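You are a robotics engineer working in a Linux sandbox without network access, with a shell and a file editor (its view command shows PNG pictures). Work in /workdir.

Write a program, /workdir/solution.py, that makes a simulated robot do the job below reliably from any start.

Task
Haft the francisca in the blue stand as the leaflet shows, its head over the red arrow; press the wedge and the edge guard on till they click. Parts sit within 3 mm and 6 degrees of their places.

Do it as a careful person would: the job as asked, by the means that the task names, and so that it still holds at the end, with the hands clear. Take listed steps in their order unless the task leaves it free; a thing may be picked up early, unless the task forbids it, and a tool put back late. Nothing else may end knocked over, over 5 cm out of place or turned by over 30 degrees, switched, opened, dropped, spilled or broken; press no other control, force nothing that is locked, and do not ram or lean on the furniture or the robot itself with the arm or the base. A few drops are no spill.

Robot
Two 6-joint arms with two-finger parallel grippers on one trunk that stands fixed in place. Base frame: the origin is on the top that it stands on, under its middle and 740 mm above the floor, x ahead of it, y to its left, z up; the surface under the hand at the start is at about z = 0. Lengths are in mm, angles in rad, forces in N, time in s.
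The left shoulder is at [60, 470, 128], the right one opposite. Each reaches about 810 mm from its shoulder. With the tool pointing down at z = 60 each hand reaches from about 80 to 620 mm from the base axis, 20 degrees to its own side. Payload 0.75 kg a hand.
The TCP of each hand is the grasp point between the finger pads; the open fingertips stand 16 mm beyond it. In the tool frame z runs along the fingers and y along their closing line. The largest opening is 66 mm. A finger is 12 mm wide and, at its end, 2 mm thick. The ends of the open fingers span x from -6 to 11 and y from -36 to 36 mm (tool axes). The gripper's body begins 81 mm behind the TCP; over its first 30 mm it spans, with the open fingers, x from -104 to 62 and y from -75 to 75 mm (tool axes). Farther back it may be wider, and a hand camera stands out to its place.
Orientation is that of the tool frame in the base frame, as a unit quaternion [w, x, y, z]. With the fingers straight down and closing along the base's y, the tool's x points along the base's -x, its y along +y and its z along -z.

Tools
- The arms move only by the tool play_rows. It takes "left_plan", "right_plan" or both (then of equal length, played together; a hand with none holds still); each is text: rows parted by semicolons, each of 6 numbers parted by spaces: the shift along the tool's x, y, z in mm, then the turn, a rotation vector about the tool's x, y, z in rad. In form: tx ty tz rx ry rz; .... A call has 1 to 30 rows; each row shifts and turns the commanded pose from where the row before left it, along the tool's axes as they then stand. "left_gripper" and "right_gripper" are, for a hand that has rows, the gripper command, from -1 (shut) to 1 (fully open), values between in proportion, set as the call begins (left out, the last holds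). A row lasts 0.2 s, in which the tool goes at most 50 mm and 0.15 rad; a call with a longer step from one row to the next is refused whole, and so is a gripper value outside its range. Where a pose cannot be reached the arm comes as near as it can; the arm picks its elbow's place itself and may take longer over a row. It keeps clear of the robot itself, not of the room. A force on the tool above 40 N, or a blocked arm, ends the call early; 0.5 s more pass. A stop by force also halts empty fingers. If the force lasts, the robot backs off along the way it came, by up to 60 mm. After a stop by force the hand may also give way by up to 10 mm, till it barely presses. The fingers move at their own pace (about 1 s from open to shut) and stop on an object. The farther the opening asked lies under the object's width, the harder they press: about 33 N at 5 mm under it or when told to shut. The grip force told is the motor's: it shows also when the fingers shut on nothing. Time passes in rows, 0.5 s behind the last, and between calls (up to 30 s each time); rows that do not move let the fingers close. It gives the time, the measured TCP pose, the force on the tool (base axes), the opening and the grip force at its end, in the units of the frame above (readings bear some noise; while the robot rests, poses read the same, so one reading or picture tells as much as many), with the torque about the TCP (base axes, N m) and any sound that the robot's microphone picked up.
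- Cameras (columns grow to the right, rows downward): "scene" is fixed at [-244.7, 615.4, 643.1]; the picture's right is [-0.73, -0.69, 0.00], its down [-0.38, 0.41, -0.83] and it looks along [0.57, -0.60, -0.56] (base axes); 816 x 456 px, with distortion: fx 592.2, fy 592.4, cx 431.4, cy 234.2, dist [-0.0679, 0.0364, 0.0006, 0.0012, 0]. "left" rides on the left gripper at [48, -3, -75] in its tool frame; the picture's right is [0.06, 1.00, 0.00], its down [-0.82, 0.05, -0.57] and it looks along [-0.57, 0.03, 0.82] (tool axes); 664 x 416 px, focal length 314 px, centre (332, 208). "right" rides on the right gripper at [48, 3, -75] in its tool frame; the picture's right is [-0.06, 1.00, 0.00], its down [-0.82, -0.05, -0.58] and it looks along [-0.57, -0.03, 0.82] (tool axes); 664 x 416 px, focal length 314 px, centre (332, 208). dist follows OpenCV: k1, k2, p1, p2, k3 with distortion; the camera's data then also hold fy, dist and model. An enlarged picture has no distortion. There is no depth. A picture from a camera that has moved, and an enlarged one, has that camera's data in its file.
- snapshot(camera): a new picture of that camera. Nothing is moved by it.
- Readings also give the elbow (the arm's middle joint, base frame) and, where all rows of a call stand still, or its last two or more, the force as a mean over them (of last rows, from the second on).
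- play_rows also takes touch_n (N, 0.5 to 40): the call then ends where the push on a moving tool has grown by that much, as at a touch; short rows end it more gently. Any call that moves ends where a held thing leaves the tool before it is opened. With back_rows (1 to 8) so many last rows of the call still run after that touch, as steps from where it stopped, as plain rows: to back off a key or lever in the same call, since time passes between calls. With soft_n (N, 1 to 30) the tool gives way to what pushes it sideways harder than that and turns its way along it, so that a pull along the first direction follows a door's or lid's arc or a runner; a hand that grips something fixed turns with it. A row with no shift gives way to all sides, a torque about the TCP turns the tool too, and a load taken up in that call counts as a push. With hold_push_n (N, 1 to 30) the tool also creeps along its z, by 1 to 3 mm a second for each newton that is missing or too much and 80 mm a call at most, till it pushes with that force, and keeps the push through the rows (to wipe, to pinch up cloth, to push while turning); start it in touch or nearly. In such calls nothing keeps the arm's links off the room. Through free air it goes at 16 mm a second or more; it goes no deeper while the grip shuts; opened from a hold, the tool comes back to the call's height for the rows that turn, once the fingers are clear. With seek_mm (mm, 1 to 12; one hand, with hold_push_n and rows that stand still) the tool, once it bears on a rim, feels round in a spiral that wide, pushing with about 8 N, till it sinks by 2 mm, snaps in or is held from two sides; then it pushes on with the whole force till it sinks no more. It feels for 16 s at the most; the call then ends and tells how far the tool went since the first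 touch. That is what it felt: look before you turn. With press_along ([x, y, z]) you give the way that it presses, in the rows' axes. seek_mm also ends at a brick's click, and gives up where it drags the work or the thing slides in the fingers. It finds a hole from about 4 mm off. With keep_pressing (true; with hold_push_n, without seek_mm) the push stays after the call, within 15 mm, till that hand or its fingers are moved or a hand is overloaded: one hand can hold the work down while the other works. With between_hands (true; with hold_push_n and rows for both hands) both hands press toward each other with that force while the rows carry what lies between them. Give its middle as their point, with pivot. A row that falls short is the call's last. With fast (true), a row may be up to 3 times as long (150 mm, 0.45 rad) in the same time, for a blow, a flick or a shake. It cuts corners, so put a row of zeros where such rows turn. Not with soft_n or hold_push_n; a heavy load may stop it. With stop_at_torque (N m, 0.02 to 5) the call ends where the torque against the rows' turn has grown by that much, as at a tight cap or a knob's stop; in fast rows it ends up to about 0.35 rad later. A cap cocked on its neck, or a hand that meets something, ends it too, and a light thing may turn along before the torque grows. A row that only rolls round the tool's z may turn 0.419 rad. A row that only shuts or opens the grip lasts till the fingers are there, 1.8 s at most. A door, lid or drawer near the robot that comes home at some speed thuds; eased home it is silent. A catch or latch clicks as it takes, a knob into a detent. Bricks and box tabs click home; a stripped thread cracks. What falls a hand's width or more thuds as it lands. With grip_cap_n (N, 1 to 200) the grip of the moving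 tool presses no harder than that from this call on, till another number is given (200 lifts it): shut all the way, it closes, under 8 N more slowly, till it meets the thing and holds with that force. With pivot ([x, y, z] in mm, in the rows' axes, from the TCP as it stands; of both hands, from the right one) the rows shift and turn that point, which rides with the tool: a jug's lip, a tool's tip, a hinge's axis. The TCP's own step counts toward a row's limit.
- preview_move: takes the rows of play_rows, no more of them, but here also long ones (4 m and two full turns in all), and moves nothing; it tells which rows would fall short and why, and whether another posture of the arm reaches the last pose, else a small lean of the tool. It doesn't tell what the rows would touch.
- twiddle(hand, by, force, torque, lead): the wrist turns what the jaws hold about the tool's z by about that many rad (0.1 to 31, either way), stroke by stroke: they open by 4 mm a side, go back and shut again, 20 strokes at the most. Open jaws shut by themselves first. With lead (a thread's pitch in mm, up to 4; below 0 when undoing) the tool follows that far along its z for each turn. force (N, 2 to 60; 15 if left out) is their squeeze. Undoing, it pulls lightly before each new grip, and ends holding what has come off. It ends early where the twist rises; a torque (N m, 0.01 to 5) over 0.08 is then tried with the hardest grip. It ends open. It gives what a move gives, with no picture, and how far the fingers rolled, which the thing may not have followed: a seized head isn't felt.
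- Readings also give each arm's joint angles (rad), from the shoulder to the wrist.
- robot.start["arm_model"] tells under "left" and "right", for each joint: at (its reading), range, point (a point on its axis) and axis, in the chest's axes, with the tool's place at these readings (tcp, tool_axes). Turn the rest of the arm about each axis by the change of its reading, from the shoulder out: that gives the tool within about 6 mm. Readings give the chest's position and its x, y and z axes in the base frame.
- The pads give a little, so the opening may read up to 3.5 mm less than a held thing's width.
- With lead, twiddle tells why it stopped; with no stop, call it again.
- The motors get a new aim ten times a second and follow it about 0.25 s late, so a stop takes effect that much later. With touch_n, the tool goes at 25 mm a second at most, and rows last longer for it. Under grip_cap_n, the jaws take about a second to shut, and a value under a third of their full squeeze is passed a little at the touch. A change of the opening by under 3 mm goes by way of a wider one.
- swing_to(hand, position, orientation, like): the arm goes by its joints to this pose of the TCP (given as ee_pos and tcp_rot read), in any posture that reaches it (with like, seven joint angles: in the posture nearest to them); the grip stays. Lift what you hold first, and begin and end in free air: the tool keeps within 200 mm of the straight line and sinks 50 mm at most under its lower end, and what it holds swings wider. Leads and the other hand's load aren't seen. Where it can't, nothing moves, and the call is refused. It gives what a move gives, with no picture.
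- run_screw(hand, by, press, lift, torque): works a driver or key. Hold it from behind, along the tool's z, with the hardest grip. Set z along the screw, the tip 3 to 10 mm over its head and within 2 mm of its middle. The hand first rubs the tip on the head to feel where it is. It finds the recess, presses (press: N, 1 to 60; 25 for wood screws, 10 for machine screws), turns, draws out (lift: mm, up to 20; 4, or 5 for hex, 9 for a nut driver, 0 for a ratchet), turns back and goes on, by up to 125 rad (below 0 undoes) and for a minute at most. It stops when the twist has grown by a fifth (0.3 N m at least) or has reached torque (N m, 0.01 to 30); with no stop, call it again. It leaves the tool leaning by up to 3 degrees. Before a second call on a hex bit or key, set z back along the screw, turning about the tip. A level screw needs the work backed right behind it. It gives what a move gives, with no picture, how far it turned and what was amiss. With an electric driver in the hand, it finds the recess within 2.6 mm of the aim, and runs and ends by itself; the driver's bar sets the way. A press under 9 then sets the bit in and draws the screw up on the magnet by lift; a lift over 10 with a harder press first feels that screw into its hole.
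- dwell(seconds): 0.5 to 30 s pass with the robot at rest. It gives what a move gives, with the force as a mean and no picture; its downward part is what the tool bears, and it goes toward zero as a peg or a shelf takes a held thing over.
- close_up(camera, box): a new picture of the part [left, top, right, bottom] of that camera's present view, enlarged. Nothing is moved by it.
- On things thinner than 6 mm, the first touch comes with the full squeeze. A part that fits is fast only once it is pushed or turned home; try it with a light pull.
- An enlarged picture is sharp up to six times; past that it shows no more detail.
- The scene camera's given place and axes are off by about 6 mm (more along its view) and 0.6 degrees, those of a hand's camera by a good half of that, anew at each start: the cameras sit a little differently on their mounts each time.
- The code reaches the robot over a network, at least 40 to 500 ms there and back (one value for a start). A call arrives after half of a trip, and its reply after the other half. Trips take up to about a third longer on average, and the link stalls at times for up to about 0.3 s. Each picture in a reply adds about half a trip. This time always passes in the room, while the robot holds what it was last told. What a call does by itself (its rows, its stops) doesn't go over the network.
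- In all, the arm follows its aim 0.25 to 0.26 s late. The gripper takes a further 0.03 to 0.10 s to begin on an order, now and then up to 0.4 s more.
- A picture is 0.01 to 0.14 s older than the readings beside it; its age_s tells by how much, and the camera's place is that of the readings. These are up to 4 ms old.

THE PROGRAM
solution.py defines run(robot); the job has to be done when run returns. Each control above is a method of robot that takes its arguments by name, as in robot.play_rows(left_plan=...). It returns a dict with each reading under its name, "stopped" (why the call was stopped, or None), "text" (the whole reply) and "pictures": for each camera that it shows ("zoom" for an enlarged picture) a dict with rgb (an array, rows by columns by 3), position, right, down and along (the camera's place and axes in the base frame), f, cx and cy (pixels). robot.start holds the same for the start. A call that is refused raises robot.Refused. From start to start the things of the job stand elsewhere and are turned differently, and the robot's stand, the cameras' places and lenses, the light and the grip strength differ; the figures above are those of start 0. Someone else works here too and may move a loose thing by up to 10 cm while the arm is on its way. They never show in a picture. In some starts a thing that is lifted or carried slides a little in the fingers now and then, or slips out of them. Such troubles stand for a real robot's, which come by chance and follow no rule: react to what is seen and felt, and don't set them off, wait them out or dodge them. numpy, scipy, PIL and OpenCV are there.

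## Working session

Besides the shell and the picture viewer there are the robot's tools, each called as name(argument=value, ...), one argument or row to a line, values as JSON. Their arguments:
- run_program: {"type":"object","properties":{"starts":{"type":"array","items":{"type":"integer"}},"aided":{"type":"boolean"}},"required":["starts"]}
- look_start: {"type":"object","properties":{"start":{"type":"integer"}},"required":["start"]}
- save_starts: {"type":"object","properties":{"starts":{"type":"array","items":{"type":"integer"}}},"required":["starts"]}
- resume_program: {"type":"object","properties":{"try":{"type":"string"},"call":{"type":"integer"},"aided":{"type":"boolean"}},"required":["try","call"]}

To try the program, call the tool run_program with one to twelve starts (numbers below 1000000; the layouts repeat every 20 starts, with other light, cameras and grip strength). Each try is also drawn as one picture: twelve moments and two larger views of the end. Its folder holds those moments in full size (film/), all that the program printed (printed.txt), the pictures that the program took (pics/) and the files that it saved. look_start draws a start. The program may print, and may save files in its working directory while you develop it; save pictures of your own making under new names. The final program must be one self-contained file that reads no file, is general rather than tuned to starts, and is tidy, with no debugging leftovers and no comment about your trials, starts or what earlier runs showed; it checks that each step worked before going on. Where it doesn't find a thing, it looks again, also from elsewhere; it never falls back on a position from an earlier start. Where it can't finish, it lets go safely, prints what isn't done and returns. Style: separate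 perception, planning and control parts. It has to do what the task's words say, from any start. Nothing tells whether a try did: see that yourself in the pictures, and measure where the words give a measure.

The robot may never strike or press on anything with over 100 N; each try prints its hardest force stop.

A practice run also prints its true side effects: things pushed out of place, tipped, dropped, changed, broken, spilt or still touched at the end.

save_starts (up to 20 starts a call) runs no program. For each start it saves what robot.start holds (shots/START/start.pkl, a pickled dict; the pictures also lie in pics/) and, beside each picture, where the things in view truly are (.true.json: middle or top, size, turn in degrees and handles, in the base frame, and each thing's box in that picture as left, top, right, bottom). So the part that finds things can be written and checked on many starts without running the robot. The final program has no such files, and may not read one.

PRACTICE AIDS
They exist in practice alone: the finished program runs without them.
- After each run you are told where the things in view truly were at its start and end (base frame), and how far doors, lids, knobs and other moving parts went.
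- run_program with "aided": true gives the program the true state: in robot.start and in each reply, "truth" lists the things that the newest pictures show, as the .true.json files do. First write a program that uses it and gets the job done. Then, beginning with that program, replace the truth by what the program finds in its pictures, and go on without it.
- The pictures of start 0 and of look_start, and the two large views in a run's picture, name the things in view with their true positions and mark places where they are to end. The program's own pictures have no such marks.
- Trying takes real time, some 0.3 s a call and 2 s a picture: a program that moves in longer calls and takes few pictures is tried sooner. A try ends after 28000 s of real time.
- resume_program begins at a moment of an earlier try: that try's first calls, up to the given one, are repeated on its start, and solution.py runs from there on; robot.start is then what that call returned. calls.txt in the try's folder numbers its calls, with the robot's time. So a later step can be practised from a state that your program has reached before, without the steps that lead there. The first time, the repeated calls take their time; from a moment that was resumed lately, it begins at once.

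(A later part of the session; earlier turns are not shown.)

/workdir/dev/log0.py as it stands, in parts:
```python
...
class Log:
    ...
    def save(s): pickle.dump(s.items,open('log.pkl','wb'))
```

View /workdir/runs/069_start521/film.png

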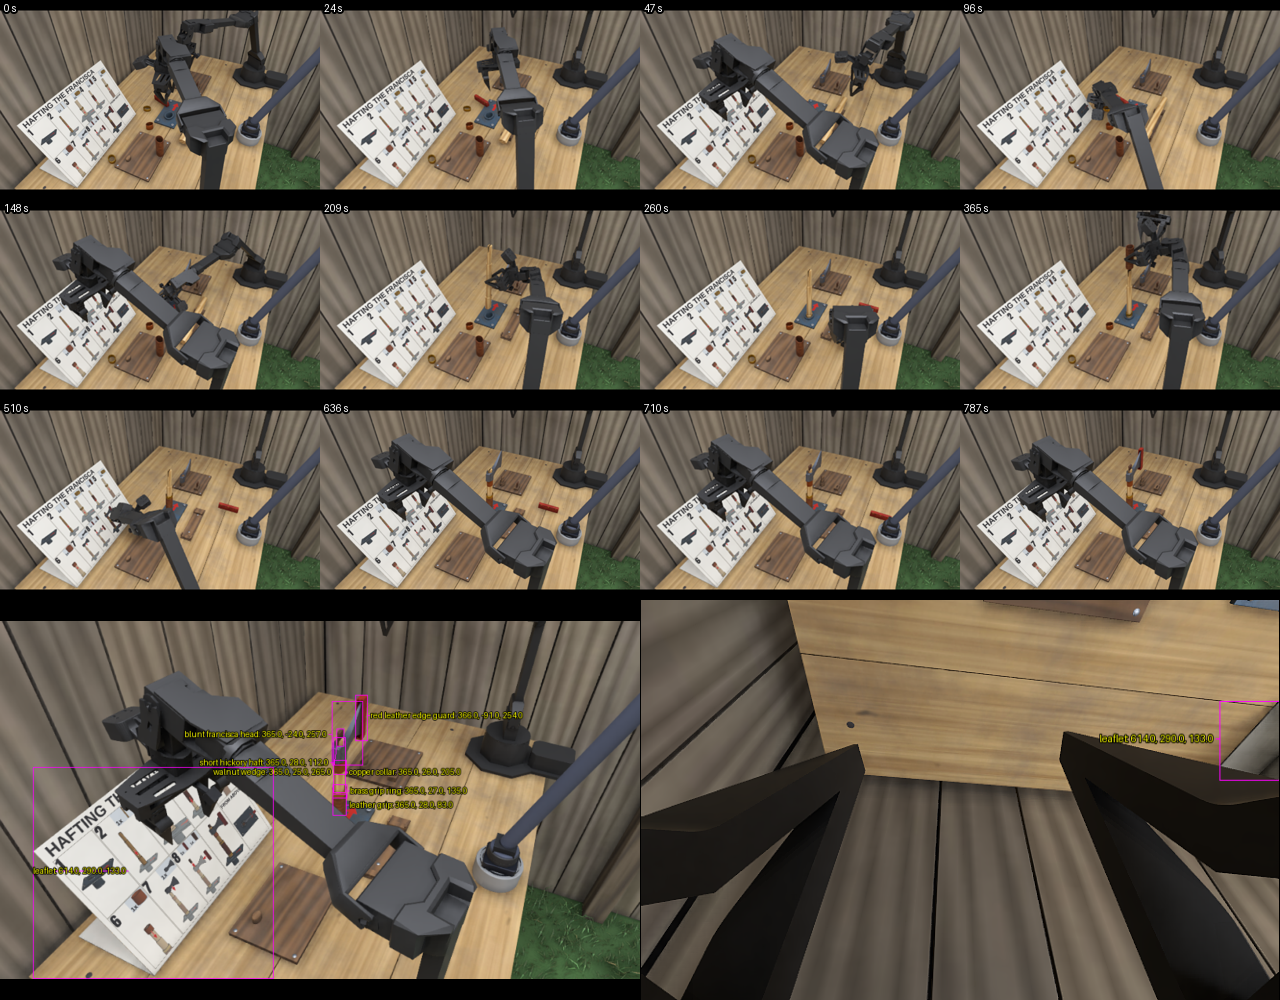

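View /workdir/runs/068_start517/film.png

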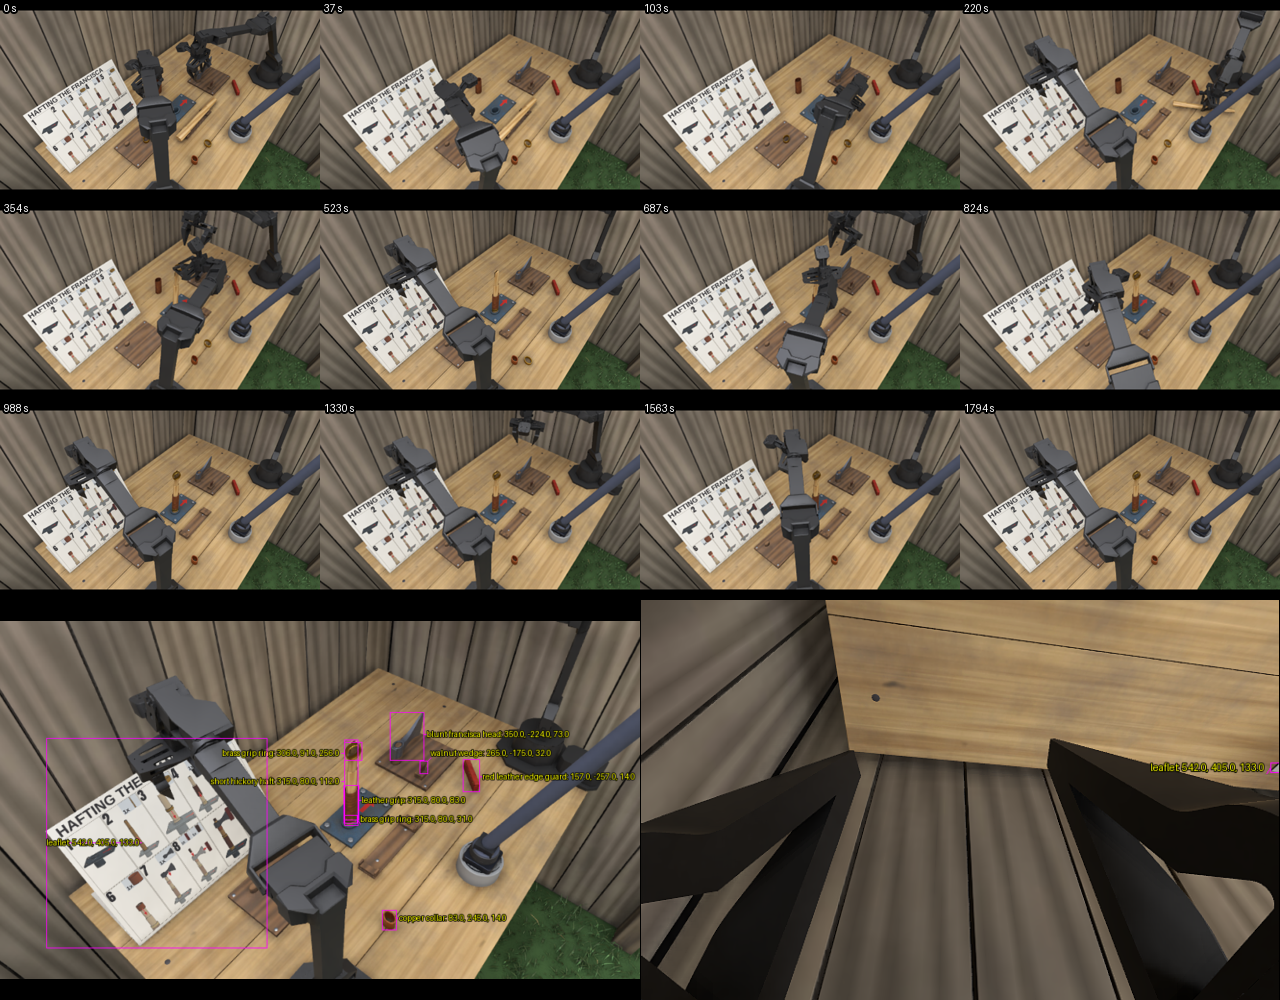

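```bash
cd /workdir/runs; python3 - <<'E'
import glob, math
from PIL import Image, ImageDraw
S=[521,522,523,525,526,527,528,530]
W=Image.new('RGB',(4*420,2*520))
for i,s in enumerate(S):
    f=sorted(glob.glob(f'069_start{s}/film/*.png'))[-1]
    im=Image.open(f).convert('RGB'); w,h=im.size
    c=im.crop((int(w*.45),int(h*.10),int(w*.75),int(h*.76))).resize((420,520),Image.LANCZOS)
    ImageDraw.Draw(c).text((5,5),str(s),fill=(255,255,0))
    W.paste(c,((i%4)*420,(i//4)*520))
W.save('/workdir/dev/ends_069.png')
D={521:((365,25),(366,-91)),522:((315,75),(314,-41)),523:((264,-25),(263,-141)),525:((365,25),(364,-91)),526:((315,-25),(312,-141)),527:((215,-25),(215,-141)),528:((215,-25),(214,-141)),530:((215,-25),(215,-141))}
for s,(a,b) in D.items(): print(s,'heading wedge->guard off -y by',round(math.degrees(math.atan2(b[0]-a[0],a[1]-b[1])),1))
E
ls 069_start521/pics | tail -8; tail -12 069_start521/calls.txt | cut -c1-200; grep -n -i "click" /workdir/solution.py | head -30
```

```text
521 heading wedge->guard off -y by 0.5
522 heading wedge->guard off -y by -0.5
523 heading wedge->guard off -y by -0.5
525 heading wedge->guard off -y by -0.5
526 heading wedge->guard off -y by -1.5
527 heading wedge->guard off -y by 0.0
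528 heading wedge->guard off -y by -0.5
530 heading wedge->guard off -y by 0.0
462_zoom.json
462_zoom.png
472_right.json
472_right.png
473_zoom.json
473_zoom.png
474_zoom.json
474_zoom.png
419 765.6 s play_rows
420 767.1 s play_rows
421 768.4 s play_rows
422 769.8 s play_rows
423 770.9 s play_rows
424 773.0 s play_rows
425 773.2 s snapshot
426 773.6 s close_up
427 773.9 s close_up
428 779.9 s play_rows
429 782.3 s play_rows
430 787.3 s play_rows
380:TUBES, CLICKING = ("ring", "grip", "collar"), ("wedge", "guard")
1066:        tilt = 0.8 if self.kind in ("haft", *CLICKING) else 2.0
1067:        self.node.expect(self.node.t, 0.7 + 1.5 * self.out, [tilt, tilt, 0.8 if self.kind in CLICKING else 3])
2732:        """Goes on in short steps, toward the goal and past it, till the part lags this far behind, strays or clicks.
2740:            if reached - short > lag or off > 8 or self.clicked():
2742:            if self.part.kind in CLICKING and self.carry.spot is None:
2745:    def clicked(self):
2747:        return self.part.kind in CLICKING and sounds[-1:] == ["snap"]
2873:        return self.part.kind in CLICKING or self.advance(7, 12.0)
2882:        if self.part.kind in CLICKING:
2884:            return self.clicked()
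2913:        return self.clicked()
2917:        if part.kind in CLICKING:
2918:            return self.clicked() and (part.kind == "wedge" or abs(part.base.swing()) < (1.5 + leeway / 2) * DEG)
2936:            if not self.clicked():
2942:        part.fitted = self.clicked()
2966:        if arm.state.held and arm.state.width >= SHUT and not self.clicked() and not carry.threaded():
```

View /workdir/dev/ends_069.png

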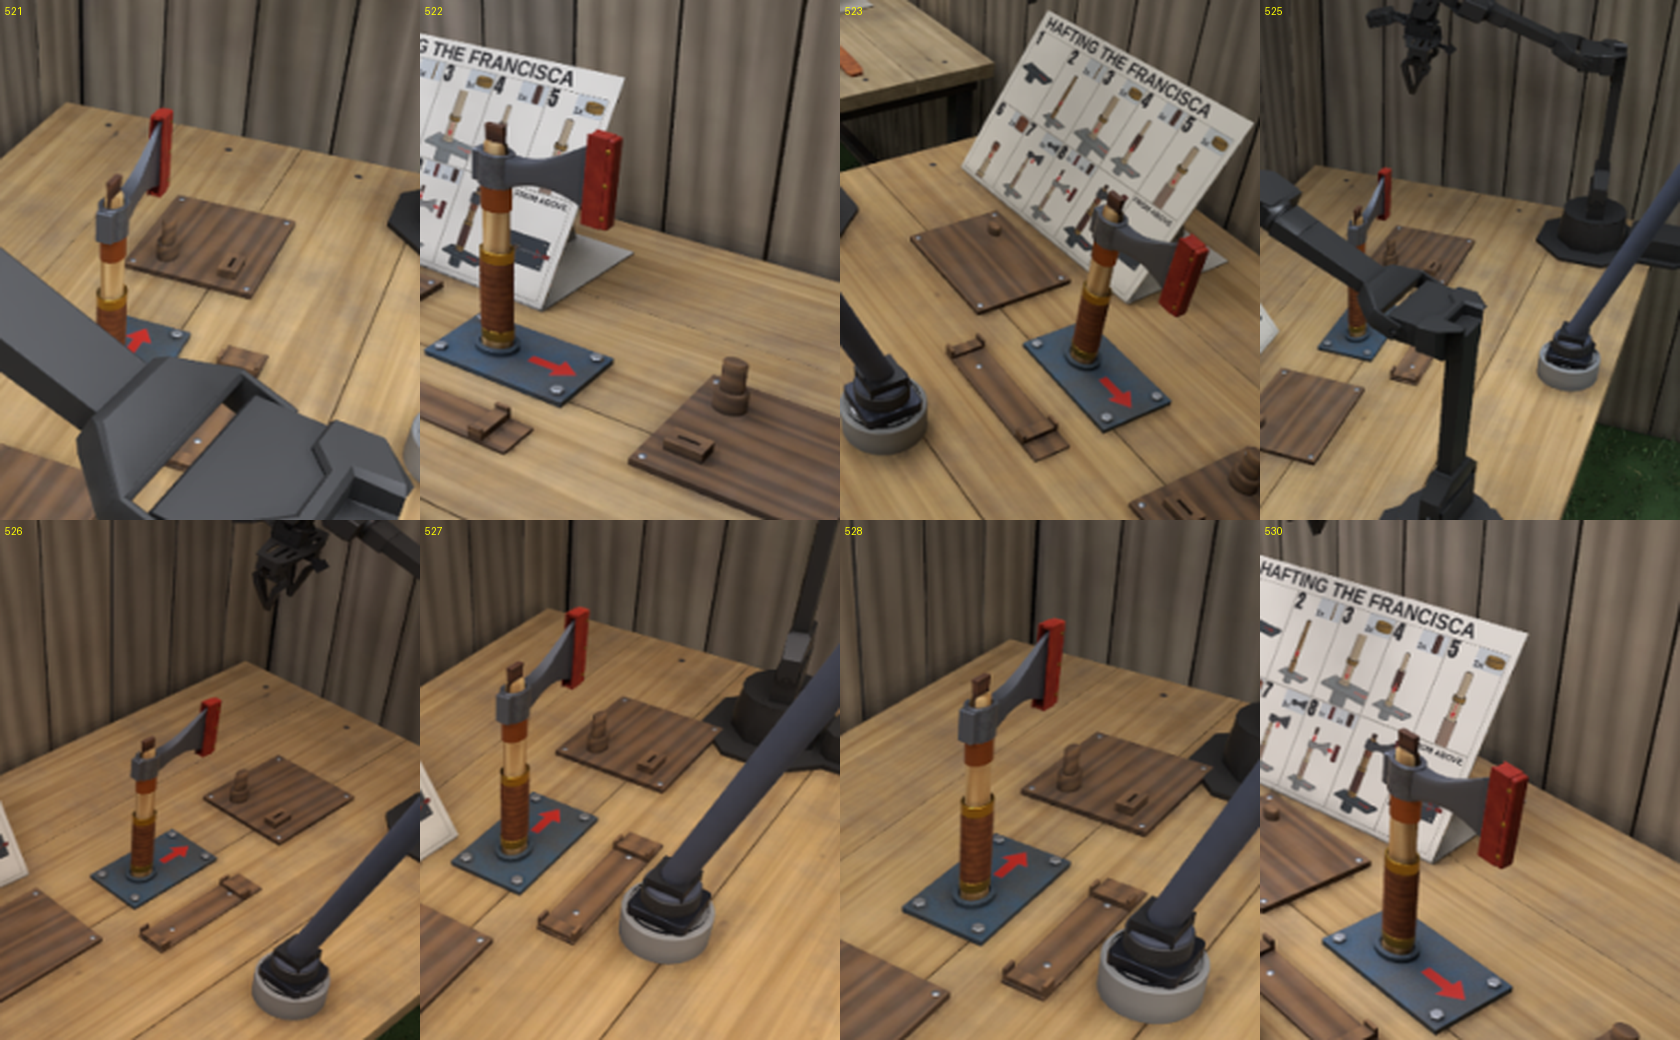

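```bash
cd /workdir/runs; python3 - <<'E'
import glob
from PIL import Image, ImageDraw
W=Image.new('RGB',(1500,800))
for r,s in enumerate([521,530]):
    for i,f in enumerate(sorted(glob.glob(f'069_start{s}/pics/*.png'))[-3:]):
        im=Image.open(f).convert('RGB'); im.thumbnail((500,400))
        ImageDraw.Draw(im).text((5,5),f'{s} '+f.split('/')[-1],fill=(255,255,0))
        W.paste(im,(i*500,r*400))
W.save('/workdir/dev/guard_069.png')
E
```

```text
(no output)
```

View /workdir/dev/guard_069.png

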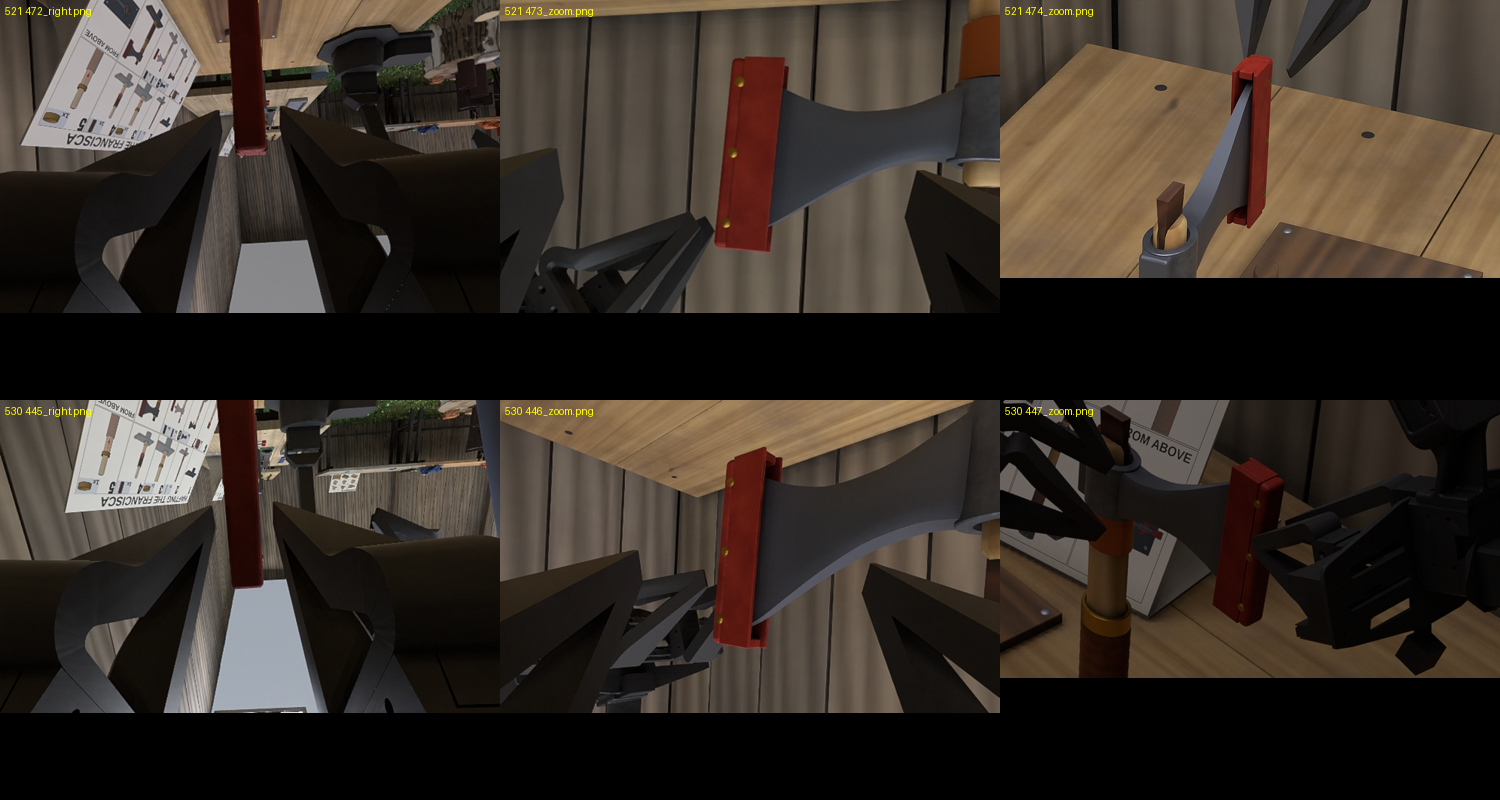

